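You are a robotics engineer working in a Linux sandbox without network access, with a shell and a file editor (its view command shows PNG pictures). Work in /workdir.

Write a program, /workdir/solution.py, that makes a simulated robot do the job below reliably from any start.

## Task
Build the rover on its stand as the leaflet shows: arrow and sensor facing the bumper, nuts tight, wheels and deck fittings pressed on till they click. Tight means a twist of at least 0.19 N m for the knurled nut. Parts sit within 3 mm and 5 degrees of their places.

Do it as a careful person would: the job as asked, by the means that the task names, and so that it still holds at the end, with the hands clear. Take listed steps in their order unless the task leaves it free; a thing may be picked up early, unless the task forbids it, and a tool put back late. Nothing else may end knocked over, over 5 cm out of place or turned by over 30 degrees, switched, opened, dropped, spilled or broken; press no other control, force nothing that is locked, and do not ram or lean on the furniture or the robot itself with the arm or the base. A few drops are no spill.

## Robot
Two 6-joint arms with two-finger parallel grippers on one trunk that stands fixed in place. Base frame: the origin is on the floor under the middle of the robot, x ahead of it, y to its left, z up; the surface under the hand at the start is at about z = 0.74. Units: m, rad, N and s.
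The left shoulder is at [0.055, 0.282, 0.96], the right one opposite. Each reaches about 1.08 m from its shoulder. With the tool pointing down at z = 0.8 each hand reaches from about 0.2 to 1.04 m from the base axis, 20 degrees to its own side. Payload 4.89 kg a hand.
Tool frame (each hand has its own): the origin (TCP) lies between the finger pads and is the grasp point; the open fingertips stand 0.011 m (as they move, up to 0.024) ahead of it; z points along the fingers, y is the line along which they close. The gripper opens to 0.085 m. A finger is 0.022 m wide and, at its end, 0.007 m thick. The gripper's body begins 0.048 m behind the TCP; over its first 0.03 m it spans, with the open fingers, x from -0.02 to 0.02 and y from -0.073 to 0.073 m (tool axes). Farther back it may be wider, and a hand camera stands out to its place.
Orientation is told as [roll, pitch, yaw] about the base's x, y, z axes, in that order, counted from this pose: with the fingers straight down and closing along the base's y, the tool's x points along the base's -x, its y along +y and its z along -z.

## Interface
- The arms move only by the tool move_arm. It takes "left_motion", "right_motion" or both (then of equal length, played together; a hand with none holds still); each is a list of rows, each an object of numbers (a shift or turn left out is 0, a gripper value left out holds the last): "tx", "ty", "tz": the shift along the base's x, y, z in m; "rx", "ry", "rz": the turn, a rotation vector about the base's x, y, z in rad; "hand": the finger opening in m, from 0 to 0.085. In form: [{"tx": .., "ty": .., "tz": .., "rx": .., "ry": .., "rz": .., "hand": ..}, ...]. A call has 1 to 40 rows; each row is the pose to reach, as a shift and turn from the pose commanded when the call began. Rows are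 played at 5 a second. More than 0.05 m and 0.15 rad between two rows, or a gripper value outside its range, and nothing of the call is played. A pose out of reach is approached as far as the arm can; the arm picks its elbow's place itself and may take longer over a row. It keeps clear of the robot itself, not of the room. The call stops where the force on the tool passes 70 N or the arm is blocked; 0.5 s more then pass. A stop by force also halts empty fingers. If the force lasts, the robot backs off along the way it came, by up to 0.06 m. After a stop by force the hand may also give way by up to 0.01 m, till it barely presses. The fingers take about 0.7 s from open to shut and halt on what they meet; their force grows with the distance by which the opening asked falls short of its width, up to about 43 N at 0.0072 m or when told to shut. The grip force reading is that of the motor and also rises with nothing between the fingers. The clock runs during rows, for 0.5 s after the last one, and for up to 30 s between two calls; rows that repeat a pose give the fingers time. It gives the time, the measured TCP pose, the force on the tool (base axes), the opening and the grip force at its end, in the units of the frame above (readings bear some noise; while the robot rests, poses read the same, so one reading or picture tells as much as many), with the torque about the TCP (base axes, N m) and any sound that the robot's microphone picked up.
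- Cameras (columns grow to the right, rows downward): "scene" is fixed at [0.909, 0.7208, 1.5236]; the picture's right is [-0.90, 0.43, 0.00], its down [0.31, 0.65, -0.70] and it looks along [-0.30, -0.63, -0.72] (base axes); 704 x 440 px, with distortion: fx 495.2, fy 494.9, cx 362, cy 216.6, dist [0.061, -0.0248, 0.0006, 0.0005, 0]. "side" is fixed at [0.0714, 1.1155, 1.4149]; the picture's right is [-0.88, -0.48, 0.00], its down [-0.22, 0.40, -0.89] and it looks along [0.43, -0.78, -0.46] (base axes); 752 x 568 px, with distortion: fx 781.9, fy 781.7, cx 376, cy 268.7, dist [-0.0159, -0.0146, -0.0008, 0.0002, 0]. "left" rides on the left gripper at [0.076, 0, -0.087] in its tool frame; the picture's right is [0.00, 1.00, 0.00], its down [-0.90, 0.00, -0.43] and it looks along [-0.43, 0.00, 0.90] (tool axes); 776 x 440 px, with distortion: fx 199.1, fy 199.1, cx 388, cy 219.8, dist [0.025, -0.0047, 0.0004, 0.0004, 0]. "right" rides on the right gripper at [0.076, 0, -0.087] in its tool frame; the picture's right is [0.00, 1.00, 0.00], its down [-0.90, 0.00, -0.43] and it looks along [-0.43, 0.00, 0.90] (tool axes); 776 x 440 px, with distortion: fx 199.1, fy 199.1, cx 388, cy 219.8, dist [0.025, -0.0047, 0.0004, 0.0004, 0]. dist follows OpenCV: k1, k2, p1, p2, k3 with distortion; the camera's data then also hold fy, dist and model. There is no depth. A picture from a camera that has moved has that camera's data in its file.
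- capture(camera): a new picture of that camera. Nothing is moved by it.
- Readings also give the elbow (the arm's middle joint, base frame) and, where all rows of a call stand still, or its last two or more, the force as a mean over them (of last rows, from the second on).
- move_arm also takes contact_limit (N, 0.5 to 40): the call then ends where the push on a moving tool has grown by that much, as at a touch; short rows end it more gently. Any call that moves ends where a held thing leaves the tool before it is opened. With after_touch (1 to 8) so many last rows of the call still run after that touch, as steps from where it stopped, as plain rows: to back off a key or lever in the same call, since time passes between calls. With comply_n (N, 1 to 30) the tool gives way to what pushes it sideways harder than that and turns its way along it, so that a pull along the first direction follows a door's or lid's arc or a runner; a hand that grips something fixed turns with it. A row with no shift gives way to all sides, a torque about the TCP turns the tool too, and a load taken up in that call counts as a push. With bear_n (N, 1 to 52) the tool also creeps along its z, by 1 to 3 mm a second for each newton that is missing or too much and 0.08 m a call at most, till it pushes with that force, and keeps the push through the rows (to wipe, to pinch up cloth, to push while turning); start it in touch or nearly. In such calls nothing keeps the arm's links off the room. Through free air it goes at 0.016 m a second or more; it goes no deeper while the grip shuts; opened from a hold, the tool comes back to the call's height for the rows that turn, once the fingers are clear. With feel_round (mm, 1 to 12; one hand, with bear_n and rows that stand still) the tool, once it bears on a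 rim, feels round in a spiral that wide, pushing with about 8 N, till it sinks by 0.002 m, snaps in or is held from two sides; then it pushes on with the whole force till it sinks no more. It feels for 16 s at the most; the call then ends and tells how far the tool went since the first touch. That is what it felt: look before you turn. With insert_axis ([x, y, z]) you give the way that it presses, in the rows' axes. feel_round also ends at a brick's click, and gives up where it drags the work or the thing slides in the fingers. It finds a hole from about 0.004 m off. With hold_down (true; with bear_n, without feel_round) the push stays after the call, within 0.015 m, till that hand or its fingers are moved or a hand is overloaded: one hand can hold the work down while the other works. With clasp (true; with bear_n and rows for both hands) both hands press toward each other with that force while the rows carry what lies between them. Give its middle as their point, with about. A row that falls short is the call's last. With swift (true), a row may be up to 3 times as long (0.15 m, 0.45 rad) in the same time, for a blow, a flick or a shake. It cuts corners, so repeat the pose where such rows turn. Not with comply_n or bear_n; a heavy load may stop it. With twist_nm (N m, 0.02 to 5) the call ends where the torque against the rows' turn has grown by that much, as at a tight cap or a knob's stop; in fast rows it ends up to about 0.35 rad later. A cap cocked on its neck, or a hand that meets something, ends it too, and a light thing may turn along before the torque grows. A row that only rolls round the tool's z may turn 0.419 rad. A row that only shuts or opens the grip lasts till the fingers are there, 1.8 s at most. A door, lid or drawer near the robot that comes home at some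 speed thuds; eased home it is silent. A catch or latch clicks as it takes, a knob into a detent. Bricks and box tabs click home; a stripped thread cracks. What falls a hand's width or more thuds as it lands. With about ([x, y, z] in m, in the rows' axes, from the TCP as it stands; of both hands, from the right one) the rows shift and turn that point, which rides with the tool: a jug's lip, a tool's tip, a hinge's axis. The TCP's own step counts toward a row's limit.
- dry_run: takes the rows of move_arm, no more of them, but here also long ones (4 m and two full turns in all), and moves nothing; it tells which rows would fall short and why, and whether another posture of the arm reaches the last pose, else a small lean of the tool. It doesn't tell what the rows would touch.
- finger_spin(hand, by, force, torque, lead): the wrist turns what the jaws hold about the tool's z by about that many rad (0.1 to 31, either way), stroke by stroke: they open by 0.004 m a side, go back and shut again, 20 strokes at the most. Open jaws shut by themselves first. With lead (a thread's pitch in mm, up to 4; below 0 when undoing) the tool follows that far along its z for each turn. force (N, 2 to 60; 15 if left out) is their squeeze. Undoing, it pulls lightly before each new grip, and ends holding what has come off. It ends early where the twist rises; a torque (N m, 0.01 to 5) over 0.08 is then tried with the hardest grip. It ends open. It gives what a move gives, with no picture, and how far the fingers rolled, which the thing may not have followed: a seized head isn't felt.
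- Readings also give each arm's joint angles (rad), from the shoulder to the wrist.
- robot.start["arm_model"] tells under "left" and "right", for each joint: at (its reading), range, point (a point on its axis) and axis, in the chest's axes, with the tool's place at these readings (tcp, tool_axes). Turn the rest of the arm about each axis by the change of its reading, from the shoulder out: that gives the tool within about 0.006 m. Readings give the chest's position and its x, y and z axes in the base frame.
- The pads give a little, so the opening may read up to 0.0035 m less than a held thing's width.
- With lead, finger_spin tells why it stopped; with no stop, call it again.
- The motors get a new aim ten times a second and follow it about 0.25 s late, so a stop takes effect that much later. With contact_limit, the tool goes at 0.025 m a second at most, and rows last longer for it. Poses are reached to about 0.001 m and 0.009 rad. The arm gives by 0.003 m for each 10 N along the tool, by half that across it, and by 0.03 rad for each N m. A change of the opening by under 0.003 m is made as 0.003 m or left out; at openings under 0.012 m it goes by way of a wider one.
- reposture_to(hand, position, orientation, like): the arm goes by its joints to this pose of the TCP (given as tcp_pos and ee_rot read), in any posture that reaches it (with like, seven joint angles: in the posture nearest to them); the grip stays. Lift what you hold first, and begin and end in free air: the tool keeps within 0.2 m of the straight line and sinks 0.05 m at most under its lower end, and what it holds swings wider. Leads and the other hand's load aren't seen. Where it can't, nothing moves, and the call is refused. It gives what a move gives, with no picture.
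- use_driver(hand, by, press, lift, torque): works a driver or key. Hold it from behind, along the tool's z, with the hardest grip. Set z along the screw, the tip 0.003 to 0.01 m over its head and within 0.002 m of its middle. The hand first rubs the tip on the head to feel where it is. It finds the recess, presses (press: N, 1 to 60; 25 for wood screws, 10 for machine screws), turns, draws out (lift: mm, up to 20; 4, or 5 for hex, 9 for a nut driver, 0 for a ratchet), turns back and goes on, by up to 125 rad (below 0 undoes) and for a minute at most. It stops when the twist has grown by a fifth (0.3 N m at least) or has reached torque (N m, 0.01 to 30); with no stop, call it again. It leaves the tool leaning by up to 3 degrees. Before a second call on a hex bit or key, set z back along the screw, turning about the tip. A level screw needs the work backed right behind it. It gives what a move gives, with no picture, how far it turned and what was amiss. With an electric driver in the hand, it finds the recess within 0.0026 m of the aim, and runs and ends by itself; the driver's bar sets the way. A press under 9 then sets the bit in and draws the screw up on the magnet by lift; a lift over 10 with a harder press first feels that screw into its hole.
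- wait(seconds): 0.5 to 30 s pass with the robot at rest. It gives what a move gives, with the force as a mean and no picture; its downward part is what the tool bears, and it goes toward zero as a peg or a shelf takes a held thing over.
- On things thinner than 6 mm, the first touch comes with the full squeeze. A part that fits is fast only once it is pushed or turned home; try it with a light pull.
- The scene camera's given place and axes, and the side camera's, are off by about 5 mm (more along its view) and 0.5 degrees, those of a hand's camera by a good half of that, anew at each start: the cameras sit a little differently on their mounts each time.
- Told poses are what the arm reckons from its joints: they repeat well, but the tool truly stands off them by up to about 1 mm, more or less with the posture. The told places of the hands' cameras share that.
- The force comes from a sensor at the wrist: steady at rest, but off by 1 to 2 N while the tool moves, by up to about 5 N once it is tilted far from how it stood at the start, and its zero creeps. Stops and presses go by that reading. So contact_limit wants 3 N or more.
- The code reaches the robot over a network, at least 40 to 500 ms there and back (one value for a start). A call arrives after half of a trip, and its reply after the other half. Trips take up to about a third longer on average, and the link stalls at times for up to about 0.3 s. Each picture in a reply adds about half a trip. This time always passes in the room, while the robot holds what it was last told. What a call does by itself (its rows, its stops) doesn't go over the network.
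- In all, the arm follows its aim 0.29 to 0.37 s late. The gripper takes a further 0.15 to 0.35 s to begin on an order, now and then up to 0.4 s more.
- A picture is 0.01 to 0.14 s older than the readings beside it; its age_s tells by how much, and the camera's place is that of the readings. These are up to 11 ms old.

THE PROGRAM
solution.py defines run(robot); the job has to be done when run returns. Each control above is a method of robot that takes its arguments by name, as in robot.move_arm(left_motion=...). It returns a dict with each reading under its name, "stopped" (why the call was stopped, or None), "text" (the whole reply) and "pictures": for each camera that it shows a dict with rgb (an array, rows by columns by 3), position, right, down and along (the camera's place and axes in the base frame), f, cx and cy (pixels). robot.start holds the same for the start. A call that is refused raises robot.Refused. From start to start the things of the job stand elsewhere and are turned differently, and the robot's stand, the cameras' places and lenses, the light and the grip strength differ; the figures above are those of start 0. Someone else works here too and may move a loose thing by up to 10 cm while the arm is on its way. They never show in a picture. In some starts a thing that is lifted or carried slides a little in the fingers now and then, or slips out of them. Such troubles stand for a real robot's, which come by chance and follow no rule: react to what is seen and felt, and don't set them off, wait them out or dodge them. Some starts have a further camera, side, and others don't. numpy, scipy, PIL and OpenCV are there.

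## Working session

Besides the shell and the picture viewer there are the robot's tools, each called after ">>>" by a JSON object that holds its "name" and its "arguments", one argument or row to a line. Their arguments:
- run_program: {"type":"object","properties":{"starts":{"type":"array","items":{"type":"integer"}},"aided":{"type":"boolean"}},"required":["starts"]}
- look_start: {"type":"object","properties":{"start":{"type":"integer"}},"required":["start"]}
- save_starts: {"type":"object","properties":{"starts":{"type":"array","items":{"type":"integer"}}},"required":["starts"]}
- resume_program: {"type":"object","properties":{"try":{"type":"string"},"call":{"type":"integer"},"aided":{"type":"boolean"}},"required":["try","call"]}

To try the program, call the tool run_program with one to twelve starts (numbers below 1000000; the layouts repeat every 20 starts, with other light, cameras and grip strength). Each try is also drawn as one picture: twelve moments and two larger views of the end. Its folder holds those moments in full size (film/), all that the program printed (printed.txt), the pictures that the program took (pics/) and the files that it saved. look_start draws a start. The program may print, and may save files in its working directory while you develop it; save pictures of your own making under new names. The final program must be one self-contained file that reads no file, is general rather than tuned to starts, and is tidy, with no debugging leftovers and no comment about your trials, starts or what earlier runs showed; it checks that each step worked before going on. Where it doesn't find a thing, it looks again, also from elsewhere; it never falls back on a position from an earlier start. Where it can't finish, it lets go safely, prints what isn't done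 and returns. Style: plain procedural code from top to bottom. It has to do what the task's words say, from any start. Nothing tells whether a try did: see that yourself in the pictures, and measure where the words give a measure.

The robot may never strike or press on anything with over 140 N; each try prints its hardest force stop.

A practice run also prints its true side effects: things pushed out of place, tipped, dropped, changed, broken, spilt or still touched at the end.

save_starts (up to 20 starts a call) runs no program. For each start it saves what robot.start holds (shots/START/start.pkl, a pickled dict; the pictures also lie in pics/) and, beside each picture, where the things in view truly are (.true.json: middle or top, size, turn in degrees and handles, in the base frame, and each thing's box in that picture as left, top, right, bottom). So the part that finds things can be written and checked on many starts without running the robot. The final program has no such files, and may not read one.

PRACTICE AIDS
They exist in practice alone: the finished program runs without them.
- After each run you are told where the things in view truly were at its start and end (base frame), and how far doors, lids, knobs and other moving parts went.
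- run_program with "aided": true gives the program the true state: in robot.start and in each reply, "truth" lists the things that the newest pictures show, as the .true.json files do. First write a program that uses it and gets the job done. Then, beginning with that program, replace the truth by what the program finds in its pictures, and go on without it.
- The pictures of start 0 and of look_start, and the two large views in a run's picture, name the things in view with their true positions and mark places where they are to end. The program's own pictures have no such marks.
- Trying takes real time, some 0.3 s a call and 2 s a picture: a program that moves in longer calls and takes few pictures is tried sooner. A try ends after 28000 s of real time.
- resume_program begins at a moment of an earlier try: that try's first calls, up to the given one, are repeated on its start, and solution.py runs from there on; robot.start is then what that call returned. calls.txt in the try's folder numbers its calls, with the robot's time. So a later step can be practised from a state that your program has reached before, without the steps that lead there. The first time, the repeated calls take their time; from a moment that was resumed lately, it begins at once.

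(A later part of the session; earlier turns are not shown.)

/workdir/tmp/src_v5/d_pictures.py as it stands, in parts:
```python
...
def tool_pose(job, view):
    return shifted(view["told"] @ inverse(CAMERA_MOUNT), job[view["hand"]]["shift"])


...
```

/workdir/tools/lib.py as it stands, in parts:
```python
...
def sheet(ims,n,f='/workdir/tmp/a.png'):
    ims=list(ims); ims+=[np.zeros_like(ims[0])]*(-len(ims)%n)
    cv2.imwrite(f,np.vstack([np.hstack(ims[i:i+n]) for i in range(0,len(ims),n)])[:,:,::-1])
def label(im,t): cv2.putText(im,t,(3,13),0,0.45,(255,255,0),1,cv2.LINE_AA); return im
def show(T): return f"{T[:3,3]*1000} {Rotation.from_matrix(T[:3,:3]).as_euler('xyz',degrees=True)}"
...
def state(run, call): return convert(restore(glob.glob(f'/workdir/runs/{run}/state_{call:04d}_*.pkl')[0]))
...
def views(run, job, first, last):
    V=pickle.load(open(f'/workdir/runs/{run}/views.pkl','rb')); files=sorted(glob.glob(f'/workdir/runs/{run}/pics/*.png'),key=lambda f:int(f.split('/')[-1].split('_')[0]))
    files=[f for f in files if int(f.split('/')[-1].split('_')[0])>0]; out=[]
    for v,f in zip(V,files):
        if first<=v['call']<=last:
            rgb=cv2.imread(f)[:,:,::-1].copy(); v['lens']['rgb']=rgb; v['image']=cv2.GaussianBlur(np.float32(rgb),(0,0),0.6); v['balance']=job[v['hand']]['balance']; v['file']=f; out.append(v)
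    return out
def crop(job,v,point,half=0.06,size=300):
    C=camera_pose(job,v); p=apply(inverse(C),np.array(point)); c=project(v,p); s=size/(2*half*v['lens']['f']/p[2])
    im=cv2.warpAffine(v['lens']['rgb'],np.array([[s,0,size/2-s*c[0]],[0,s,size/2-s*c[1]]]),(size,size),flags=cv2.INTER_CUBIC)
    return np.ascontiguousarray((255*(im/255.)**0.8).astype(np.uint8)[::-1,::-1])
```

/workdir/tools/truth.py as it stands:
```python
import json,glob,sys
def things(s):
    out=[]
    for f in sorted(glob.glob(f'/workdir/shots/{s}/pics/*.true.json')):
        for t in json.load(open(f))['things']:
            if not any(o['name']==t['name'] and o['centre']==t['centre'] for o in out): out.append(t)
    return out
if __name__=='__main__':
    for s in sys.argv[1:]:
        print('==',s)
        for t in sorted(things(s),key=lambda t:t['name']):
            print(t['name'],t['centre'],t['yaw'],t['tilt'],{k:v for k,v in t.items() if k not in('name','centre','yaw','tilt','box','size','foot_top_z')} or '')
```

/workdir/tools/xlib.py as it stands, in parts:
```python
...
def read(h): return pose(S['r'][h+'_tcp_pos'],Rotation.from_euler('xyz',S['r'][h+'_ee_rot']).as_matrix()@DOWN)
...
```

>>> {"name": "run_program", "arguments": {
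  "starts": [300,301,302,303,305,306,307,308,309,310,311,319]
}}

```text
start 300: the program ran to its end; ended at 2066 s after 975 calls; force stops 0; side effects: none; picture: runs/022_start300/film.png
truly, at the start (base frame, m): gear motor middle [0.617, 0.277, 0.762], turned -93.0 degrees; gear motor middle [0.702, 0.273, 0.762], turned -93.0 degrees; gear motor middle [0.62, -0.091, 0.762], turned -90.0 degrees; gear motor middle [0.705, -0.091, 0.762], turned -90.0 degrees; battery pack middle [0.565, 0.483, 0.76], turned 156.0 degrees; top deck middle [0.779, 0.319, 0.762], turned -2.0 degrees; rover wheel middle [0.62, 0.376, 0.777], turned 177.0 degrees; rover wheel middle [0.705, 0.372, 0.777], turned 177.0 degrees; rover wheel middle [0.619, -0.19, 0.777], turned 0.0 degrees; rover wheel middle [0.706, -0.19, 0.777], turned 180.0 degrees; knurled nut middle [0.737, -0.235, 0.756], turned -178.0 degrees; knurled nut middle [0.631, -0.235, 0.756], turned 103.0 degrees; controller board middle [0.788, -0.085, 0.764], turned -90.0 degrees; range sensor middle [0.686, -0.31, 0.758], turned -162.0 degrees; stub antenna middle [0.788, -0.24, 0.794], turned -90.0 degrees; signal beacon middle [0.761, 0.03, 0.749], turned -99.0 degrees
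truly, at the end (base frame, m): gear motor middle [0.597, 0.129, 0.779], turned 95.0 degrees; gear motor middle [0.704, 0.129, 0.779], turned 95.0 degrees; gear motor middle [0.597, 0.053, 0.779], turned 83.0 degrees; gear motor middle [0.703, 0.053, 0.779], turned 84.0 degrees; battery pack middle [0.65, 0.091, 0.778], turned 90.0 degrees; top deck middle [0.651, 0.091, 0.796], turned -90.0 degrees; rover wheel middle [0.598, 0.161, 0.779], turned 179.0 degrees; rover wheel middle [0.704, 0.161, 0.779], turned 180.0 degrees; rover wheel middle [0.597, 0.021, 0.779], turned 0.0 degrees; rover wheel middle [0.703, 0.021, 0.779], turned 1.0 degrees; knurled nut middle [0.728, 0.091, 0.808], turned -174.0 degrees; knurled nut middle [0.572, 0.091, 0.808], turned 5.0 degrees; controller board middle [0.653, 0.091, 0.807], turned -90.0 degrees; range sensor middle [0.608, 0.091, 0.83], turned -91.0 degrees; stub antenna middle [0.695, 0.108, 0.837], turned -98.0 degrees; signal beacon middle [0.695, 0.076, 0.811], turned -101.0 degrees
The beacon has slipped out of the right hand.
The rover is built.

start 301: the program ran to its end; ended at 1833 s after 753 calls; force stops 0; side effects: none; picture: runs/022_start301/film.png
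truly, at the start (base frame, m): gear motor middle [0.536, 0.162, 0.762], turned -95.0 degrees; gear motor middle [0.62, 0.154, 0.762], turned -95.0 degrees; gear motor middle [0.57, -0.191, 0.762], turned -90.0 degrees; gear motor middle [0.655, -0.191, 0.762], turned -90.0 degrees; battery pack middle [0.699, 0.347, 0.761], turned -97.0 degrees; top deck middle [0.699, 0.196, 0.762], turned -5.0 degrees; rover wheel middle [0.544, 0.26, 0.777], turned 175.0 degrees; rover wheel middle [0.628, 0.253, 0.777], turned 175.0 degrees; rover wheel middle [0.569, -0.29, 0.777], turned 0.0 degrees; rover wheel middle [0.656, -0.29, 0.777], turned 180.0 degrees; knurled nut middle [0.524, -0.38, 0.756], turned 114.0 degrees; knurled nut middle [0.518, -0.126, 0.749], turned 43.0 degrees; controller board middle [0.738, -0.185, 0.764], turned -90.0 degrees; range sensor middle [0.65, -0.339, 0.758], turned 180.0 degrees; stub antenna middle [0.738, -0.34, 0.794], turned -90.0 degrees; signal beacon middle [0.508, -0.449, 0.749], turned -112.0 degrees
truly, at the end (base frame, m): gear motor middle [0.548, 0.029, 0.779], turned 95.0 degrees; gear motor middle [0.654, 0.027, 0.779], turned 94.0 degrees; gear motor middle [0.546, -0.046, 0.779], turned 83.0 degrees; gear motor middle [0.652, -0.049, 0.779], turned 82.0 degrees; battery pack middle [0.6, -0.01, 0.778], turned -91.0 degrees; top deck middle [0.6, -0.01, 0.796], turned -91.0 degrees; rover wheel middle [0.549, 0.061, 0.779], turned 179.0 degrees; rover wheel middle [0.655, 0.059, 0.779], turned -1.0 degrees; rover wheel middle [0.546, -0.078, 0.779], turned -1.0 degrees; rover wheel middle [0.652, -0.081, 0.779], turned -1.0 degrees; knurled nut middle [0.678, -0.012, 0.808], turned 98.0 degrees; knurled nut middle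 [0.522, -0.008, 0.808], turned 97.0 degrees; controller board middle [0.602, -0.01, 0.807], turned -91.0 degrees; range sensor middle [0.558, -0.009, 0.83], turned -91.0 degrees; stub antenna middle [0.645, 0.006, 0.837], turned -86.0 degrees; signal beacon middle [0.644, -0.026, 0.811], turned -160.0 degrees
The rover is built.

start 302: the program ran to its end; ended at 1841 s after 847 calls; force stops 0; side effects: none; picture: runs/022_start302/film.png
truly, at the start (base frame, m): gear motor middle [0.675, 0.29, 0.762], turned -88.0 degrees; gear motor middle [0.76, 0.295, 0.762], turned -88.0 degrees; gear motor middle [0.67, -0.041, 0.762], turned -89.0 degrees; gear motor middle [0.755, -0.041, 0.762], turned -89.0 degrees; battery pack middle [0.642, 0.482, 0.761], turned 21.0 degrees; top deck middle [0.832, 0.348, 0.762], turned 3.0 degrees; rover wheel middle [0.668, 0.388, 0.777], turned -177.0 degrees; rover wheel middle [0.753, 0.393, 0.777], turned -177.0 degrees; rover wheel middle [0.669, -0.14, 0.777], turned 0.0 degrees; rover wheel middle [0.756, -0.14, 0.777], turned 180.0 degrees; knurled nut middle [0.623, -0.2, 0.756], turned -34.0 degrees; knurled nut middle [0.653, -0.272, 0.756], turned -8.0 degrees; controller board middle [0.851, 0.026, 0.757], turned 76.0 degrees; range sensor middle [0.901, -0.118, 0.753], turned -22.0 degrees; stub antenna middle [0.838, -0.19, 0.794], turned -90.0 degrees; signal beacon middle [0.793, -0.221, 0.758], turned 161.0 degrees
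truly, at the end (base frame, m): gear motor middle [0.648, 0.178, 0.779], turned 95.0 degrees; gear motor middle [0.754, 0.177, 0.779], turned 95.0 degrees; gear motor middle [0.647, 0.103, 0.779], turned 83.0 degrees; gear motor middle [0.753, 0.101, 0.779], turned 83.0 degrees; battery pack middle [0.701, 0.14, 0.778], turned 90.0 degrees; top deck middle [0.7, 0.14, 0.796], turned -91.0 degrees; rover wheel middle [0.648, 0.21, 0.779], turned 179.0 degrees; rover wheel middle [0.755, 0.209, 0.779], turned 179.0 degrees; rover wheel middle [0.646, 0.071, 0.779], turned -1.0 degrees; rover wheel middle [0.752, 0.069, 0.779], turned 178.0 degrees; knurled nut middle [0.622, 0.141, 0.808], turned -71.0 degrees; knurled nut middle [0.778, 0.139, 0.808], turned -135.0 degrees; controller board middle [0.702, 0.14, 0.807], turned -91.0 degrees; range sensor middle [0.657, 0.14, 0.83], turned -91.0 degrees; stub antenna middle [0.744, 0.157, 0.837], turned -125.0 degrees; signal beacon middle [0.744, 0.125, 0.811], turned -82.0 degrees
The rover is built.

start 303: the program ran to its end; ended at 1748 s after 763 calls; force stops 0; side effects: none; picture: runs/022_start303/film.png
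truly, at the start (base frame, m): gear motor middle [0.615, 0.217, 0.762], turned -100.0 degrees; gear motor middle [0.699, 0.203, 0.762], turned -100.0 degrees; gear motor middle [0.67, -0.141, 0.762], turned -90.0 degrees; gear motor middle [0.755, -0.141, 0.762], turned -90.0 degrees; battery pack middle [0.656, 0.428, 0.761], turned -82.0 degrees; top deck middle [0.781, 0.238, 0.762], turned -10.0 degrees; rover wheel middle [0.631, 0.314, 0.777], turned 170.0 degrees; rover wheel middle [0.715, 0.3, 0.777], turned 170.0 degrees; rover wheel middle [0.669, -0.24, 0.777], turned 0.0 degrees; rover wheel middle [0.756, -0.24, 0.777], turned 180.0 degrees; knurled nut middle [0.702, -0.376, 0.756], turned -2.0 degrees; knurled nut middle [0.772, -0.3, 0.756], turned 167.0 degrees; controller board middle [0.838, -0.135, 0.764], turned -90.0 degrees; range sensor middle [0.714, -0.3, 0.758], turned 91.0 degrees; stub antenna middle [0.838, -0.29, 0.794], turned -90.0 degrees; signal beacon middle [0.631, -0.353, 0.758], turned 138.0 degrees
truly, at the end (base frame, m): gear motor middle [0.754, 0.078, 0.779], turned 96.0 degrees; gear motor middle [0.648, 0.078, 0.779], turned 96.0 degrees; gear motor middle [0.647, 0.003, 0.779], turned 83.0 degrees; gear motor middle [0.753, 0.002, 0.779], turned 84.0 degrees; battery pack middle [0.7, 0.04, 0.778], turned -90.0 degrees; top deck middle [0.701, 0.04, 0.796], turned -90.0 degrees; rover wheel middle [0.754, 0.11, 0.779], turned 0.0 degrees; rover wheel middle [0.648, 0.11, 0.779], turned 179.0 degrees; rover wheel middle [0.647, -0.029, 0.779], turned 0.0 degrees; rover wheel middle [0.753, -0.03, 0.779], turned 179.0 degrees; knurled nut middle [0.778, 0.04, 0.808], turned -24.0 degrees; knurled nut middle [0.622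, 0.041, 0.808], turned -59.0 degrees; controller board middle [0.703, 0.041, 0.807], turned -90.0 degrees; range sensor middle [0.658, 0.041, 0.83], turned -90.0 degrees; stub antenna middle [0.745, 0.057, 0.837], turned -88.0 degrees; signal beacon middle [0.745, 0.025, 0.811], turned 54.0 degrees
The rover is built.

start 305: the program ran to its end; ended at 1827 s after 832 calls; force stops 0; side effects: none; picture: runs/022_start305/film.png
truly, at the start (base frame, m): gear motor middle [0.661, 0.193, 0.762], turned -81.0 degrees; gear motor middle [0.745, 0.206, 0.762], turned -81.0 degrees; gear motor middle [0.67, -0.141, 0.762], turned -90.0 degrees; gear motor middle [0.755, -0.141, 0.762], turned -90.0 degrees; battery pack middle [0.725, 0.398, 0.761], turned 124.0 degrees; top deck middle [0.811, 0.266, 0.762], turned 9.0 degrees; rover wheel middle [0.645, 0.29, 0.777], turned -171.0 degrees; rover wheel middle [0.729, 0.304, 0.777], turned -171.0 degrees; rover wheel middle [0.669, -0.24, 0.777], turned 0.0 degrees; rover wheel middle [0.756, -0.24, 0.777], turned 180.0 degrees; knurled nut middle [0.64, -0.329, 0.756], turned 79.0 degrees; knurled nut middle [0.888, -0.382, 0.751], turned -178.0 degrees; controller board middle [0.745, -0.367, 0.762], turned -15.0 degrees; range sensor middle [0.901, -0.283, 0.752], turned -12.0 degrees; stub antenna middle [0.838, -0.29, 0.794], turned -90.0 degrees; signal beacon middle [0.595, -0.251, 0.749], turned 152.0 degrees
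truly, at the end (base frame, m): gear motor middle [0.648, 0.079, 0.779], turned 95.0 degrees; gear motor middle [0.753, 0.078, 0.779], turned 95.0 degrees; gear motor middle [0.647, 0.003, 0.779], turned 84.0 degrees; gear motor middle [0.753, 0.002, 0.779], turned 83.0 degrees; battery pack middle [0.7, 0.04, 0.778], turned 89.0 degrees; top deck middle [0.701, 0.04, 0.796], turned -91.0 degrees; rover wheel middle [0.648, 0.111, 0.779], turned 179.0 degrees; rover wheel middle [0.754, 0.11, 0.779], turned 179.0 degrees; rover wheel middle [0.647, -0.029, 0.779], turned 1.0 degrees; rover wheel middle [0.752, -0.03, 0.779], turned 179.0 degrees; knurled nut middle [0.622, 0.041, 0.808], turned 47.0 degrees; knurled nut middle [0.778, 0.04, 0.808], turned -49.0 degrees; controller board middle [0.703, 0.041, 0.807], turned -91.0 degrees; range sensor middle [0.658, 0.041, 0.83], turned -90.0 degrees; stub antenna middle [0.745, 0.057, 0.837], turned -81.0 degrees; signal beacon middle [0.745, 0.025, 0.811], turned 160.0 degrees
The deck has slipped out of the left hand.
The rover is built.

start 306: the program ran to its end; ended at 1767 s after 809 calls; force stops 0; side effects: none; picture: runs/022_start306/film.png
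truly, at the start (base frame, m): gear motor middle [0.6, 0.29, 0.762], turned -85.0 degrees; gear motor middle [0.685, 0.299, 0.762], turned -85.0 degrees; gear motor middle [0.62, -0.041, 0.762], turned -90.0 degrees; gear motor middle [0.705, -0.041, 0.762], turned -90.0 degrees; battery pack middle [0.572, 0.49, 0.761], turned 117.0 degrees; top deck middle [0.754, 0.355, 0.762], turned 6.0 degrees; rover wheel middle [0.589, 0.388, 0.777], turned -174.0 degrees; rover wheel middle [0.673, 0.397, 0.777], turned -174.0 degrees; rover wheel middle [0.619, -0.14, 0.777], turned 0.0 degrees; rover wheel middle [0.706, -0.14, 0.777], turned 180.0 degrees; knurled nut middle [0.698, -0.193, 0.756], turned 119.0 degrees; knurled nut middle [0.621, -0.293, 0.751], turned 48.0 degrees; controller board middle [0.756, 0.001, 0.763], turned 175.0 degrees; range sensor middle [0.786, -0.123, 0.787], turned -90.0 degrees; stub antenna middle [0.788, -0.19, 0.794], turned -90.0 degrees; signal beacon middle [0.861, -0.286, 0.749], turned -17.0 degrees
truly, at the end (base frame, m): gear motor middle [0.598, 0.179, 0.779], turned 95.0 degrees; gear motor middle [0.703, 0.178, 0.779], turned 95.0 degrees; gear motor middle [0.597, 0.103, 0.779], turned 84.0 degrees; gear motor middle [0.703, 0.102, 0.779], turned 83.0 degrees; battery pack middle [0.65, 0.141, 0.778], turned 90.0 degrees; top deck middle [0.65, 0.141, 0.796], turned -90.0 degrees; rover wheel middle [0.598, 0.211, 0.779], turned 179.0 degrees; rover wheel middle [0.704, 0.21, 0.779], turned 179.0 degrees; rover wheel middle [0.598, 0.071, 0.779], turned 0.0 degrees; rover wheel middle [0.703, 0.071, 0.779], turned 179.0 degrees; knurled nut middle [0.572, 0.141, 0.808], turned 148.0 degrees; knurled nut middle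 [0.728, 0.14, 0.808], turned -32.0 degrees; controller board middle [0.652, 0.141, 0.807], turned -90.0 degrees; range sensor middle [0.608, 0.141, 0.83], turned -90.0 degrees; stub antenna middle [0.694, 0.157, 0.837], turned -88.0 degrees; signal beacon middle [0.694, 0.125, 0.811], turned 160.0 degrees
The beacon has slipped out of the right hand.
The rover is built.

start 307: the program ran to its end; ended at 1805 s after 818 calls; force stops 0; side effects: none; picture: runs/022_start307/film.png
truly, at the start (base frame, m): gear motor middle [0.624, 0.211, 0.762], turned -88.0 degrees; gear motor middle [0.709, 0.216, 0.762], turned -88.0 degrees; gear motor middle [0.62, -0.141, 0.762], turned -90.0 degrees; gear motor middle [0.705, -0.141, 0.762], turned -90.0 degrees; battery pack middle [0.609, 0.361, 0.761], turned -156.0 degrees; top deck middle [0.781, 0.268, 0.762], turned 3.0 degrees; rover wheel middle [0.618, 0.309, 0.777], turned -177.0 degrees; rover wheel middle [0.702, 0.314, 0.777], turned -177.0 degrees; rover wheel middle [0.619, -0.24, 0.777], turned 0.0 degrees; rover wheel middle [0.706, -0.24, 0.777], turned 180.0 degrees; knurled nut middle [0.6, -0.394, 0.749], turned -8.0 degrees; knurled nut middle [0.722, -0.293, 0.756], turned 56.0 degrees; controller board middle [0.788, -0.135, 0.764], turned -90.0 degrees; range sensor middle [0.553, -0.2, 0.753], turned 148.0 degrees; stub antenna middle [0.788, -0.29, 0.794], turned -90.0 degrees; signal beacon middle [0.613, -0.281, 0.758], turned 136.0 degrees
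truly, at the end (base frame, m): gear motor middle [0.598, 0.078, 0.779], turned 95.0 degrees; gear motor middle [0.704, 0.077, 0.779], turned 96.0 degrees; gear motor middle [0.703, 0.001, 0.779], turned 85.0 degrees; gear motor middle [0.597, 0.003, 0.779], turned 85.0 degrees; battery pack middle [0.65, 0.039, 0.778], turned -90.0 degrees; top deck middle [0.65, 0.04, 0.796], turned -91.0 degrees; rover wheel middle [0.599, 0.11, 0.779], turned 178.0 degrees; rover wheel middle [0.705, 0.109, 0.779], turned 179.0 degrees; rover wheel middle [0.597, -0.029, 0.779], turned 0.0 degrees; rover wheel middle [0.703, -0.03, 0.779], turned 0.0 degrees; knurled nut middle [0.728, 0.039, 0.808], turned -23.0 degrees; knurled nut middle [0.572, 0.041, 0.808], turned 85.0 degrees; controller board middle [0.652, 0.04, 0.807], turned -91.0 degrees; range sensor middle [0.608, 0.04, 0.83], turned -91.0 degrees; stub antenna middle [0.694, 0.056, 0.837], turned -119.0 degrees; signal beacon middle [0.694, 0.024, 0.811], turned -62.0 degrees
The rover is built.

start 308: the program did not end by itself; ended at 1713 s after 755 calls; force stops 0; side effects: none; picture: runs/022_start308/film.png
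truly, at the start (base frame, m): gear motor middle [0.57, 0.271, 0.762], turned -91.0 degrees; gear motor middle [0.655, 0.271, 0.762], turned -91.0 degrees; gear motor middle [0.57, -0.091, 0.762], turned -90.0 degrees; gear motor middle [0.655, -0.091, 0.762], turned -90.0 degrees; battery pack middle [0.524, 0.479, 0.761], turned 128.0 degrees; top deck middle [0.73, 0.32, 0.762], turned 0.0 degrees; rover wheel middle [0.569, 0.37, 0.777], turned 180.0 degrees; rover wheel middle [0.654, 0.37, 0.777], turned 180.0 degrees; rover wheel middle [0.569, -0.19, 0.777], turned 0.0 degrees; rover wheel middle [0.656, -0.19, 0.777], turned 180.0 degrees; knurled nut middle [0.788, -0.325, 0.751], turned -168.0 degrees; knurled nut middle [0.698, -0.344, 0.751], turned -155.0 degrees; controller board middle [0.714, -0.047, 0.764], turned 143.0 degrees; range sensor middle [0.774, -0.208, 0.761], turned 69.0 degrees; stub antenna middle [0.738, -0.24, 0.794], turned -90.0 degrees; signal beacon middle [0.64, -0.228, 0.758], turned 55.0 degrees
truly, at the end (base frame, m): gear motor middle [0.548, 0.128, 0.779], turned 96.0 degrees; gear motor middle [0.654, 0.127, 0.779], turned 96.0 degrees; gear motor middle [0.547, 0.052, 0.779], turned 83.0 degrees; gear motor middle [0.653, 0.052, 0.779], turned 83.0 degrees; battery pack middle [0.6, 0.09, 0.778], turned 89.0 degrees; top deck middle [0.601, 0.09, 0.796], turned -91.0 degrees; rover wheel middle [0.548, 0.16, 0.779], turned 179.0 degrees; rover wheel middle [0.654, 0.159, 0.779], turned 179.0 degrees; rover wheel middle [0.547, 0.02, 0.779], turned 0.0 degrees; rover wheel middle [0.653, 0.02, 0.779], turned 180.0 degrees; knurled nut middle [0.678, 0.089, 0.808], turned -46.0 degrees; knurled nut middle [0.522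, 0.09, 0.808], turned 88.0 degrees; controller board middle [0.603, 0.09, 0.806], turned -91.0 degrees; range sensor middle [0.559, 0.09, 0.83], turned -91.0 degrees; stub antenna middle [0.645, 0.106, 0.837], turned -109.0 degrees; signal beacon middle [0.64, -0.228, 0.758], turned 55.0 degrees

start 309: the program ran to its end; ended at 1863 s after 875 calls; force stops 0; side effects: none; picture: runs/022_start309/film.png
truly, at the start (base frame, m): gear motor middle [0.712, 0.102, 0.762], turned -89.0 degrees; gear motor middle [0.797, 0.104, 0.762], turned -89.0 degrees; gear motor middle [0.72, -0.241, 0.762], turned -90.0 degrees; gear motor middle [0.805, -0.241, 0.762], turned -90.0 degrees; battery pack middle [0.856, 0.289, 0.761], turned 17.0 degrees; top deck middle [0.871, 0.154, 0.762], turned 1.0 degrees; rover wheel middle [0.71, 0.201, 0.777], turned -179.0 degrees; rover wheel middle [0.795, 0.203, 0.777], turned -179.0 degrees; rover wheel middle [0.719, -0.34, 0.777], turned 0.0 degrees; rover wheel middle [0.804, -0.34, 0.777], turned 0.0 degrees; knurled nut middle [0.669, -0.494, 0.749], turned -174.0 degrees; knurled nut middle [0.874, -0.482, 0.756], turned -66.0 degrees; controller board middle [0.872, -0.175, 0.758], turned 138.0 degrees; range sensor middle [0.886, -0.323, 0.787], turned -90.0 degrees; stub antenna middle [0.888, -0.39, 0.794], turned -90.0 degrees; signal beacon middle [0.847, -0.408, 0.758], turned 49.0 degrees
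truly, at the end (base frame, m): gear motor middle [0.698, -0.021, 0.779], turned 95.0 degrees; gear motor middle [0.804, -0.023, 0.779], turned 95.0 degrees; gear motor middle [0.697, -0.097, 0.779], turned 83.0 degrees; gear motor middle [0.803, -0.099, 0.779], turned 83.0 degrees; battery pack middle [0.75, -0.06, 0.778], turned 89.0 degrees; top deck middle [0.75, -0.06, 0.796], turned -91.0 degrees; rover wheel middle [0.698, 0.011, 0.779], turned 179.0 degrees; rover wheel middle [0.804, 0.009, 0.779], turned 179.0 degrees; rover wheel middle [0.696, -0.129, 0.779], turned 179.0 degrees; rover wheel middle [0.802, -0.13, 0.779], turned -1.0 degrees; knurled nut middle [0.672, -0.059, 0.808], turned 29.0 degrees; knurled nut middle [0.828, -0.061, 0.808], turned -158.0 degrees; controller board middle [0.753, -0.06, 0.807], turned -91.0 degrees; range sensor middle [0.708, -0.06, 0.83], turned -91.0 degrees; stub antenna middle [0.795, -0.044, 0.837], turned 98.0 degrees; signal beacon middle [0.794, -0.076, 0.811], turned -13.0 degrees
The nut has slipped out of the right hand.
The nut has slipped out of the right hand.
The rover is built.

start 310: the program ran to its end; ended at 2070 s after 865 calls; force stops 0; side effects: none; picture: runs/022_start310/film.png
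truly, at the start (base frame, m): gear motor middle [0.544, 0.212, 0.762], turned -88.0 degrees; gear motor middle [0.629, 0.217, 0.762], turned -88.0 degrees; gear motor middle [0.566, -0.135, 0.762], turned -88.0 degrees; gear motor middle [0.651, -0.132, 0.762], turned -88.0 degrees; battery pack middle [0.589, 0.384, 0.761], turned 156.0 degrees; top deck middle [0.701, 0.269, 0.762], turned 3.0 degrees; rover wheel middle [0.538, 0.311, 0.777], turned -177.0 degrees; rover wheel middle [0.623, 0.315, 0.777], turned -177.0 degrees; rover wheel middle [0.569, -0.234, 0.777], turned 2.0 degrees; rover wheel middle [0.656, -0.23, 0.777], turned -178.0 degrees; knurled nut middle [0.789, -0.18, 0.749], turned 67.0 degrees; knurled nut middle [0.701, -0.357, 0.756], turned 14.0 degrees; controller board middle [0.734, -0.122, 0.764], turned -88.0 degrees; range sensor middle [0.735, -0.21, 0.787], turned -88.0 degrees; stub antenna middle [0.74, -0.277, 0.794], turned -88.0 degrees; signal beacon middle [0.635, -0.273, 0.758], turned 107.0 degrees
truly, at the end (base frame, m): gear motor middle [0.548, 0.079, 0.779], turned 95.0 degrees; gear motor middle [0.654, 0.077, 0.779], turned 95.0 degrees; gear motor middle [0.547, 0.003, 0.779], turned 84.0 degrees; gear motor middle [0.652, 0.001, 0.779], turned 83.0 degrees; battery pack middle [0.6, 0.04, 0.778], turned 89.0 degrees; top deck middle [0.6, 0.04, 0.796], turned -91.0 degrees; rover wheel middle [0.548, 0.111, 0.779], turned 178.0 degrees; rover wheel middle [0.655, 0.109, 0.779], turned 179.0 degrees; rover wheel middle [0.547, -0.029, 0.779], turned 162.0 degrees; rover wheel middle [0.652, -0.031, 0.779], turned 179.0 degrees; knurled nut middle [0.522, 0.042, 0.808], turned 27.0 degrees; knurled nut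 middle [0.678, 0.039, 0.808], turned -18.0 degrees; controller board middle [0.603, 0.04, 0.807], turned -91.0 degrees; range sensor middle [0.558, 0.041, 0.83], turned -91.0 degrees; stub antenna middle [0.645, 0.056, 0.837], turned -85.0 degrees; signal beacon middle [0.644, 0.024, 0.811], turned -67.0 degrees
The motor has slipped out of the right hand.
The nut has slipped out of the right hand.
The rover is built.

start 311: the program ran to its end; ended at 1848 s after 763 calls; force stops 0; side effects: none; picture: runs/022_start311/film.png
truly, at the start (base frame, m): gear motor middle [0.626, 0.206, 0.762], turned -94.0 degrees; gear motor middle [0.71, 0.2, 0.762], turned -94.0 degrees; gear motor middle [0.67, -0.141, 0.762], turned -90.0 degrees; gear motor middle [0.755, -0.141, 0.762], turned -90.0 degrees; battery pack middle [0.729, 0.412, 0.761], turned -121.0 degrees; top deck middle [0.789, 0.244, 0.762], turned -4.0 degrees; rover wheel middle [0.632, 0.305, 0.777], turned 176.0 degrees; rover wheel middle [0.717, 0.299, 0.777], turned 176.0 degrees; rover wheel middle [0.669, -0.24, 0.777], turned 0.0 degrees; rover wheel middle [0.756, -0.24, 0.777], turned 180.0 degrees; knurled nut middle [0.681, -0.305, 0.756], turned 96.0 degrees; knurled nut middle [0.786, -0.362, 0.756], turned 130.0 degrees; controller board middle [0.838, -0.135, 0.764], turned -90.0 degrees; range sensor middle [0.606, -0.374, 0.75], turned 21.0 degrees; stub antenna middle [0.838, -0.29, 0.794], turned -90.0 degrees; signal beacon middle [0.913, -0.258, 0.749], turned -164.0 degrees
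truly, at the end (base frame, m): gear motor middle [0.648, 0.078, 0.779], turned 96.0 degrees; gear motor middle [0.753, 0.078, 0.779], turned 97.0 degrees; gear motor middle [0.647, 0.002, 0.779], turned 84.0 degrees; gear motor middle [0.754, 0.002, 0.779], turned 85.0 degrees; battery pack middle [0.701, 0.04, 0.778], turned -90.0 degrees; top deck middle [0.701, 0.04, 0.796], turned -90.0 degrees; rover wheel middle [0.648, 0.11, 0.779], turned 180.0 degrees; rover wheel middle [0.753, 0.11, 0.779], turned -180.0 degrees; rover wheel middle [0.647, -0.03, 0.779], turned 0.0 degrees; rover wheel middle [0.754, -0.03, 0.779], turned -179.0 degrees; knurled nut middle [0.623, 0.04, 0.808], turned 130.0 degrees; knurled nut middle [0.779, 0.04, 0.808], turned 172.0 degrees; controller board middle [0.703, 0.04, 0.807], turned -90.0 degrees; range sensor middle [0.658, 0.04, 0.83], turned -89.0 degrees; stub antenna middle [0.745, 0.057, 0.837], turned -90.0 degrees; signal beacon middle [0.745, 0.025, 0.811], turned 31.0 degrees
The rover is built.

start 319: the program ran to its end; ended at 2017 s after 979 calls; force stops 0; side effects: none; picture: runs/022_start319/film.png
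truly, at the start (base frame, m): gear motor middle [0.658, 0.153, 0.762], turned -95.0 degrees; gear motor middle [0.743, 0.146, 0.762], turned -95.0 degrees; gear motor middle [0.67, -0.191, 0.762], turned -90.0 degrees; gear motor middle [0.755, -0.191, 0.762], turned -90.0 degrees; battery pack middle [0.731, 0.353, 0.761], turned -141.0 degrees; top deck middle [0.822, 0.189, 0.762], turned -5.0 degrees; rover wheel middle [0.666, 0.252, 0.777], turned 175.0 degrees; rover wheel middle [0.75, 0.245, 0.777], turned 175.0 degrees; rover wheel middle [0.669, -0.29, 0.777], turned 0.0 degrees; rover wheel middle [0.756, -0.29, 0.777], turned 180.0 degrees; knurled nut middle [0.612, -0.16, 0.749], turned -157.0 degrees; knurled nut middle [0.624, -0.413, 0.756], turned -51.0 degrees; controller board middle [0.855, -0.127, 0.757], turned -20.0 degrees; range sensor middle [0.836, -0.273, 0.787], turned -90.0 degrees; stub antenna middle [0.838, -0.34, 0.794], turned -90.0 degrees; signal beacon middle [0.773, -0.33, 0.758], turned 158.0 degrees
truly, at the end (base frame, m): gear motor middle [0.655, 0.008, 0.779], turned 108.0 degrees; gear motor middle [0.759, 0.027, 0.779], turned 108.0 degrees; gear motor middle [0.669, -0.067, 0.779], turned 95.0 degrees; gear motor middle [0.773, -0.048, 0.779], turned 94.0 degrees; battery pack middle [0.714, -0.02, 0.778], turned -79.0 degrees; top deck middle [0.714, -0.02, 0.796], turned -79.0 degrees; rover wheel middle [0.649, 0.039, 0.779], turned -170.0 degrees; rover wheel middle [0.753, 0.058, 0.779], turned -170.0 degrees; rover wheel middle [0.675, -0.099, 0.779], turned -170.0 degrees; rover wheel middle [0.779, -0.079, 0.779], turned -169.0 degrees; knurled nut middle [0.637, -0.034, 0.808], turned 108.0 degrees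; knurled nut middle [0.791, -0.005, 0.808], turned -70.0 degrees; controller board middle [0.716, -0.02, 0.807], turned -79.0 degrees; range sensor middle [0.672, -0.028, 0.83], turned -79.0 degrees; stub antenna middle [0.754, 0.005, 0.837], turned 142.0 degrees; signal beacon middle [0.76, -0.027, 0.811], turned -51.0 degrees
The motor has slipped out of the left hand.
The board has slipped out of the right hand.
The antenna has slipped out of the right hand.
The rover is built.
```

```bash
cd /workdir; tail -25 runs/022_start308/trace.txt | cut -c1-250; cat runs/022_start308/printed.txt; tail -3 runs/022_start308/calls.txt; grep -h "cpu" runs/022_*/trace.txt | cut -c1-400; dmesg 2>/dev/null | tail -5; free -m
```

```text
          [-0.2  0.1 -1.4][-1.4 -0.8  8.8] 
          [-0.4  0.  -1.4][1.5 0.7 3.7] 
          [-0.3  0.  -1.4][-0.2 -0.2  0.8]
[714|1644]  seated sensor True [-0.  -0.3  0.4][-0.3  0.  -0.7]
[714|1644] == antenna real 3360s
[720|1656]  refit antenna True 1.11 [ 737.9 -239.7  758.5][-0.1 -0.  49. ] moved [-0.1 -0.2 -0.6]
[720|1656]  plan right antenna seat least 0.8 cost 0.40 w 13 pick spin 10 lean 30 room [4.9] place spin -10 lean 30 room [4.1] grip [-10.5  -0.   29.4] 1.5s
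[725|1668]  approach right short -0.1 off [-0.1 -0.2  0. ][-0.3 -0.  -0. ] F [1.4 0.1 0.4]
[726|1670]  pick True w 0.0127
[726|1670]  seated antenna False [  92.9 -346.   -41.9][ 0.1 -0.1 -0.3]
[735|1684]  rover True 0.71 [ 0.3  0.1 -0.1][-0.  0.  0.] helper [ 0.4 -0.3  0.1]
[735|1684]  line_up True grip change [ 0.4  0.  -1. ][ 0.3 -0.2  0.1] [0.85, 0.8] w 0.0127
[738|1693]  move_arm right {'contact_limit': 5} | stopped in row 19 (right hand): contact F [0.9, -0.1, 1.2] w 0.0127
[738|1693]  approach right short 4.2 off [ 0.1 -0.1  4.2][-0.  -0.  -0.1] F [ 0.9 -0.1  1.2]
[745|1701]  move_arm right {} | heard: snap F [0.2, -0.4, 13.9] w 0.0127
[747|1703]  press/ease True 
          [0. 0. 0.][-0.4  0.1  0.5] 
          [ 0.   0.  -0.1][-0.9  0.3  2.7] 
          [ 0.   0.  -0.2][-1.5 -0.2  7.3] 
          [ 0.1  0.  -0.2][-1.8 -0.4  9.3] 
          [ 0.  -0.1 -0.3][-0.4  0.4 11. ] 
          [ 0.1  0.3 -0.3][-1.8 -2.1 13.7] 
          [-0.2 -0.1 -1.1][-1.2 -0.2 13.7] 
          [-0.3 -0.2 -1.1][0.5 1.1 8.9] 
          [-0.2  0.  -1.1][ 0.1 -1.8  2.9]
753 1711.1 s capture
754 1712.7 s move_arm
755 1712.8 s capture
[975|2066]  cpu {'call': 6, 'travel': 9, 'fit_edges': 90, 'refined': 36, 'best_fit': 45, 'find': 33, 'fit_camera': 16, 'survey': 61, 'look_round': 13, 'refit': 26, 'plan_move': 58, 'whole_rover': 8, 'follow_rover': 46, 'line_up': 31, 'mount': 156, 'press_wheels': 10} total 228 real 4563s
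[753|1833]  cpu {'call': 5, 'travel': 7, 'fit_edges': 83, 'refined': 35, 'best_fit': 46, 'find': 36, 'fit_camera': 14, 'survey': 63, 'look_round': 12, 'refit': 24, 'plan_move': 44, 'whole_rover': 7, 'follow_rover': 39, 'line_up': 22, 'mount': 126, 'press_wheels': 9} total 201 real 3570s
[847|1841]  cpu {'call': 5, 'travel': 8, 'fit_edges': 89, 'refined': 37, 'best_fit': 47, 'find': 33, 'fit_camera': 18, 'survey': 62, 'look_round': 13, 'refit': 27, 'plan_move': 73, 'grip': 5, 'whole_rover': 7, 'follow_rover': 40, 'line_up': 24, 'mount': 164, 'press_wheels': 9} total 237 real 3716s
[763|1748]  cpu {'call': 5, 'travel': 7, 'fit_edges': 87, 'refined': 39, 'best_fit': 56, 'find': 46, 'fit_camera': 15, 'survey': 74, 'look_round': 12, 'refit': 26, 'plan_move': 43, 'whole_rover': 7, 'follow_rover': 39, 'line_up': 23, 'mount': 125, 'press_wheels': 11} total 211 real 3514s
[832|1827]  cpu {'call': 5, 'travel': 8, 'fit_edges': 84, 'refined': 36, 'best_fit': 50, 'find': 38, 'fit_camera': 15, 'survey': 61, 'look_round': 13, 'refit': 28, 'plan_move': 57, 'grip': 6, 'whole_rover': 7, 'follow_rover': 40, 'line_up': 23, 'mount': 150, 'search': 5, 'press_wheels': 9} total 221 real 3766s
[809|1767]  cpu {'call': 5, 'travel': 7, 'fit_edges': 82, 'refined': 34, 'best_fit': 43, 'find': 31, 'fit_camera': 15, 'survey': 57, 'look_round': 12, 'refit': 26, 'plan_move': 57, 'grip': 5, 'whole_rover': 7, 'follow_rover': 40, 'line_up': 22, 'mount': 142, 'press_wheels': 11} total 211 real 3503s
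[818|1805]  cpu {'call': 5, 'travel': 7, 'fit_edges': 85, 'refined': 37, 'best_fit': 47, 'find': 35, 'fit_camera': 17, 'survey': 61, 'look_round': 12, 'refit': 29, 'plan_move': 46, 'grip': 5, 'whole_rover': 7, 'follow_rover': 38, 'line_up': 21, 'mount': 136, 'press_wheels': 9} total 207 real 3740s
[875|1863]  cpu {'call': 6, 'travel': 9, 'fit_edges': 93, 'refined': 45, 'best_fit': 67, 'find': 54, 'fit_camera': 15, 'survey': 74, 'look_round': 13, 'refit': 29, 'plan_move': 65, 'grip': 6, 'whole_rover': 8, 'follow_rover': 40, 'line_up': 22, 'mount': 164, 'search': 12, 'press_wheels': 11} total 251 real 4197s
[865|2070]  cpu {'call': 6, 'travel': 8, 'fit_edges': 85, 'refined': 37, 'best_fit': 49, 'find': 37, 'fit_camera': 17, 'survey': 62, 'look_round': 13, 'refit': 29, 'plan_move': 61, 'grip': 6, 'whole_rover': 7, 'follow_rover': 38, 'line_up': 22, 'mount': 155, 'search': 7, 'press_wheels': 8} total 226 real 3960s
[763|1848]  cpu {'call': 5, 'travel': 8, 'fit_edges': 82, 'refined': 34, 'best_fit': 47, 'find': 36, 'fit_camera': 15, 'survey': 63, 'look_round': 12, 'refit': 25, 'plan_move': 44, 'mount': 125, 'whole_rover': 6, 'follow_rover': 38, 'line_up': 21, 'press_wheels': 9} total 199 real 3563s
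[979|2017]  cpu {'call': 7, 'travel': 9, 'take_view': 5, 'fit_edges': 100, 'refined': 50, 'best_fit': 72, 'find': 55, 'fit_camera': 17, 'survey': 63, 'look_round': 15, 'refit': 33, 'plan_move': 129, 'grip': 6, 'lift': 7, 'whole_rover': 7, 'follow_rover': 40, 'line_up': 28, 'mount': 248, 'search': 21, 'press_wheels': 11} total 323 real 4625s
               total        used        free      shared  buff/cache   available
Mem:            3984         373        3535          13         318        3611
Swap:              0           0           0
```

```bash
cd /workdir && grep -n "rover\|search\|slipped\|left the tool\|==" runs/022_start319/trace.txt | grep -v helper | cut -c1-200 | head -80
```

```text
4:[64|99] == front left motor real 363s
14:[96|184]  rover True 0.72 [-0.1  0.9  0.5][ 0.  -0.  -0.1]  
17:[96|184] == front right motor real 492s
27:[129|243]  rover True 0.69 [ 0.2  0.3 -1. ][-0.1  0.  -0.2]  
30:[129|243] == rear left motor real 615s
36:[145|272]  move_arm left {} | stopped in row 1 (left hand): the held thing left the tool; the commanded pose is now the measured one F [-0.2, -0.2, 0.0] w 0.0
38:[147|275]  search motor [741.7 150.6 902.3]
41:[161|290] == rear left motor real 700s
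52:[193|338] == rear right motor real 795s
63:[228|395] == battery real 908s
83:[268|465] == deck real 1062s
94:[301|534] == front nut real 1215s
107:[338|746]  rover True 0.71 [ 0.7 -1.  -0.7][ 0.1 -0.   0.3]  
109:[338|746] == rear nut real 1767s
123:[372|957] == front left wheel real 2296s
132:[405|1014]  rover True 0.73 [0.4 0.7 1.4][-0.  -0.   0.1]  
135:[405|1014] == front right wheel real 2414s
144:[438|1070]  rover True 0.69 [ 0.1  0.1 -1.2][-0.1 -0.  -0.1]  
147:[438|1070]  == press wheels
165:[477|1137]  rover True 0.66 [0.9 0.6 1.9][ 0.1 -0.1  0.2]  
167:[484|1151]  rover True 0.67 [-0.9 -0.6 -1.5][-0.1  0.1  0. ]  
169:[485|1156] == rear left wheel real 2720s
180:[517|1210] == rear right wheel real 2827s
189:[550|1266]  rover True 0.60 [-0.4  0.7 -0.3][-0.   0.1 -0. ]  
192:[550|1266]  == press wheels
208:[587|1328]  rover True 0.63 [0.6 0.4 1.5][0.1 0.  0.2]  
210:[594|1339]  rover True 0.64 [-0.7 -0.2 -1.8][-0.   0.1 -0.1]  
212:[595|1345] == board real 3063s
218:[611|1371]  move_arm right {} | heard: thud stopped in row 4 (right hand): the held thing left the tool; the commanded pose is now the measured one F [0.0, 0.8, -0.9] w 0.0127
220:[613|1375]  search board [802.9 -82.3 913.8]
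223:[627|1391] == board real 3137s
253:[676|1462] == sensor real 3274s
274:[718|1530] == antenna real 3391s
279:[727|1549] == antenna real 3421s
281:[734|1558]  search antenna [ 837.7 -339.3  793.7]
284:[749|1575] == antenna real 3496s
291:[773|1625] == antenna real 3858s
296:[787|1650]  move_arm right {} | stopped in row 1 (right hand): the held thing left the tool; the commanded pose is now the measured one F [-0.2, -0.5, -0.6] w 0.0
297:[789|1653]  search antenna [530.1 -79.4 844.7]
301:[803|1672] == antenna real 3941s
304:[809|1679] == antenna real 3964s
307:[815|1699] == antenna real 4002s
310:[821|1721] == antenna real 4039s
313:[827|1737] == antenna real 4070s
316:[833|1754] == antenna real 4098s
319:[840|1771] == antenna real 4135s
324:[855|1810] == antenna real 4199s
326:[862|1817]  search antenna [609.5  -8.7 745.1]
329:[876|1838] == antenna real 4243s
336:[908|1892]  find rover [(np.float64(0.71), array([709.9, -20. , 804.5]))]
353:[935|1941]  rover True 0.62 [-0.5 -0.4 -0.7][ 0.   0.1 -0.1]  
355:[935|1941] == beacon real 4468s
378:[979|2017]  cpu {'call': 7, 'travel': 9, 'take_view': 5, 'fit_edges': 100, 'refined': 50, 'best_fit': 72, 'find': 55, 'fit_camera': 17, 'survey': 63, 'look_round': 15, 'refit': 33, 'plan_move': 12
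```

```bash
cd /workdir && sed -n '723,729p' runs/022_start319/calls.txt; cat > tmp/t8.py <<'E'
exec(open('/workdir/tools/lib.py').read())
run='022_start319'
job=state(run,727); V=views(run,job,720,734)
ims=[label(crop(job,v,(0.837,-0.345,0.79),0.08),str(v['call'])) for v in V]
for v in V: print(v['call'],show(tool_pose(job,v)),v['opening'])
job=state(run,803); V=views(run,job,790,803)
ims+=[label(crop(job,v,(0.57,-0.04,0.75),0.11),str(v['call'])) for v in V]
sheet(ims,5)
E
export OMP_NUM_THREADS=1 OPENBLAS_NUM_THREADS=1; python3 tmp/t8.py
```

```text
723 1542.1 s move_arm
724 1542.2 s capture
725 1547.3 s move_arm
726 1548.2 s move_arm
727 1549.0 s move_arm
728 1550.6 s move_arm
729 1551.4 s move_arm
720 [ 818.12 -339.08  934.21] [ 179.95   28.42 -179.88] 0.0847
722 [ 928.32 -477.85  933.81] [-179.96   28.74 -139.88] 0.0847
724 [ 927.79 -201.    933.72] [179.94  28.42 139.74] 0.0847
730 [ 817.83 -338.59  933.98] [-180.     28.72  179.9 ] 0.0852
732 [ 928.72 -200.31  934.52] [-179.89   28.58  139.99] 0.0852
734 [ 928.52 -478.06  933.65] [-179.99   28.6  -139.8 ] 0.0852
```

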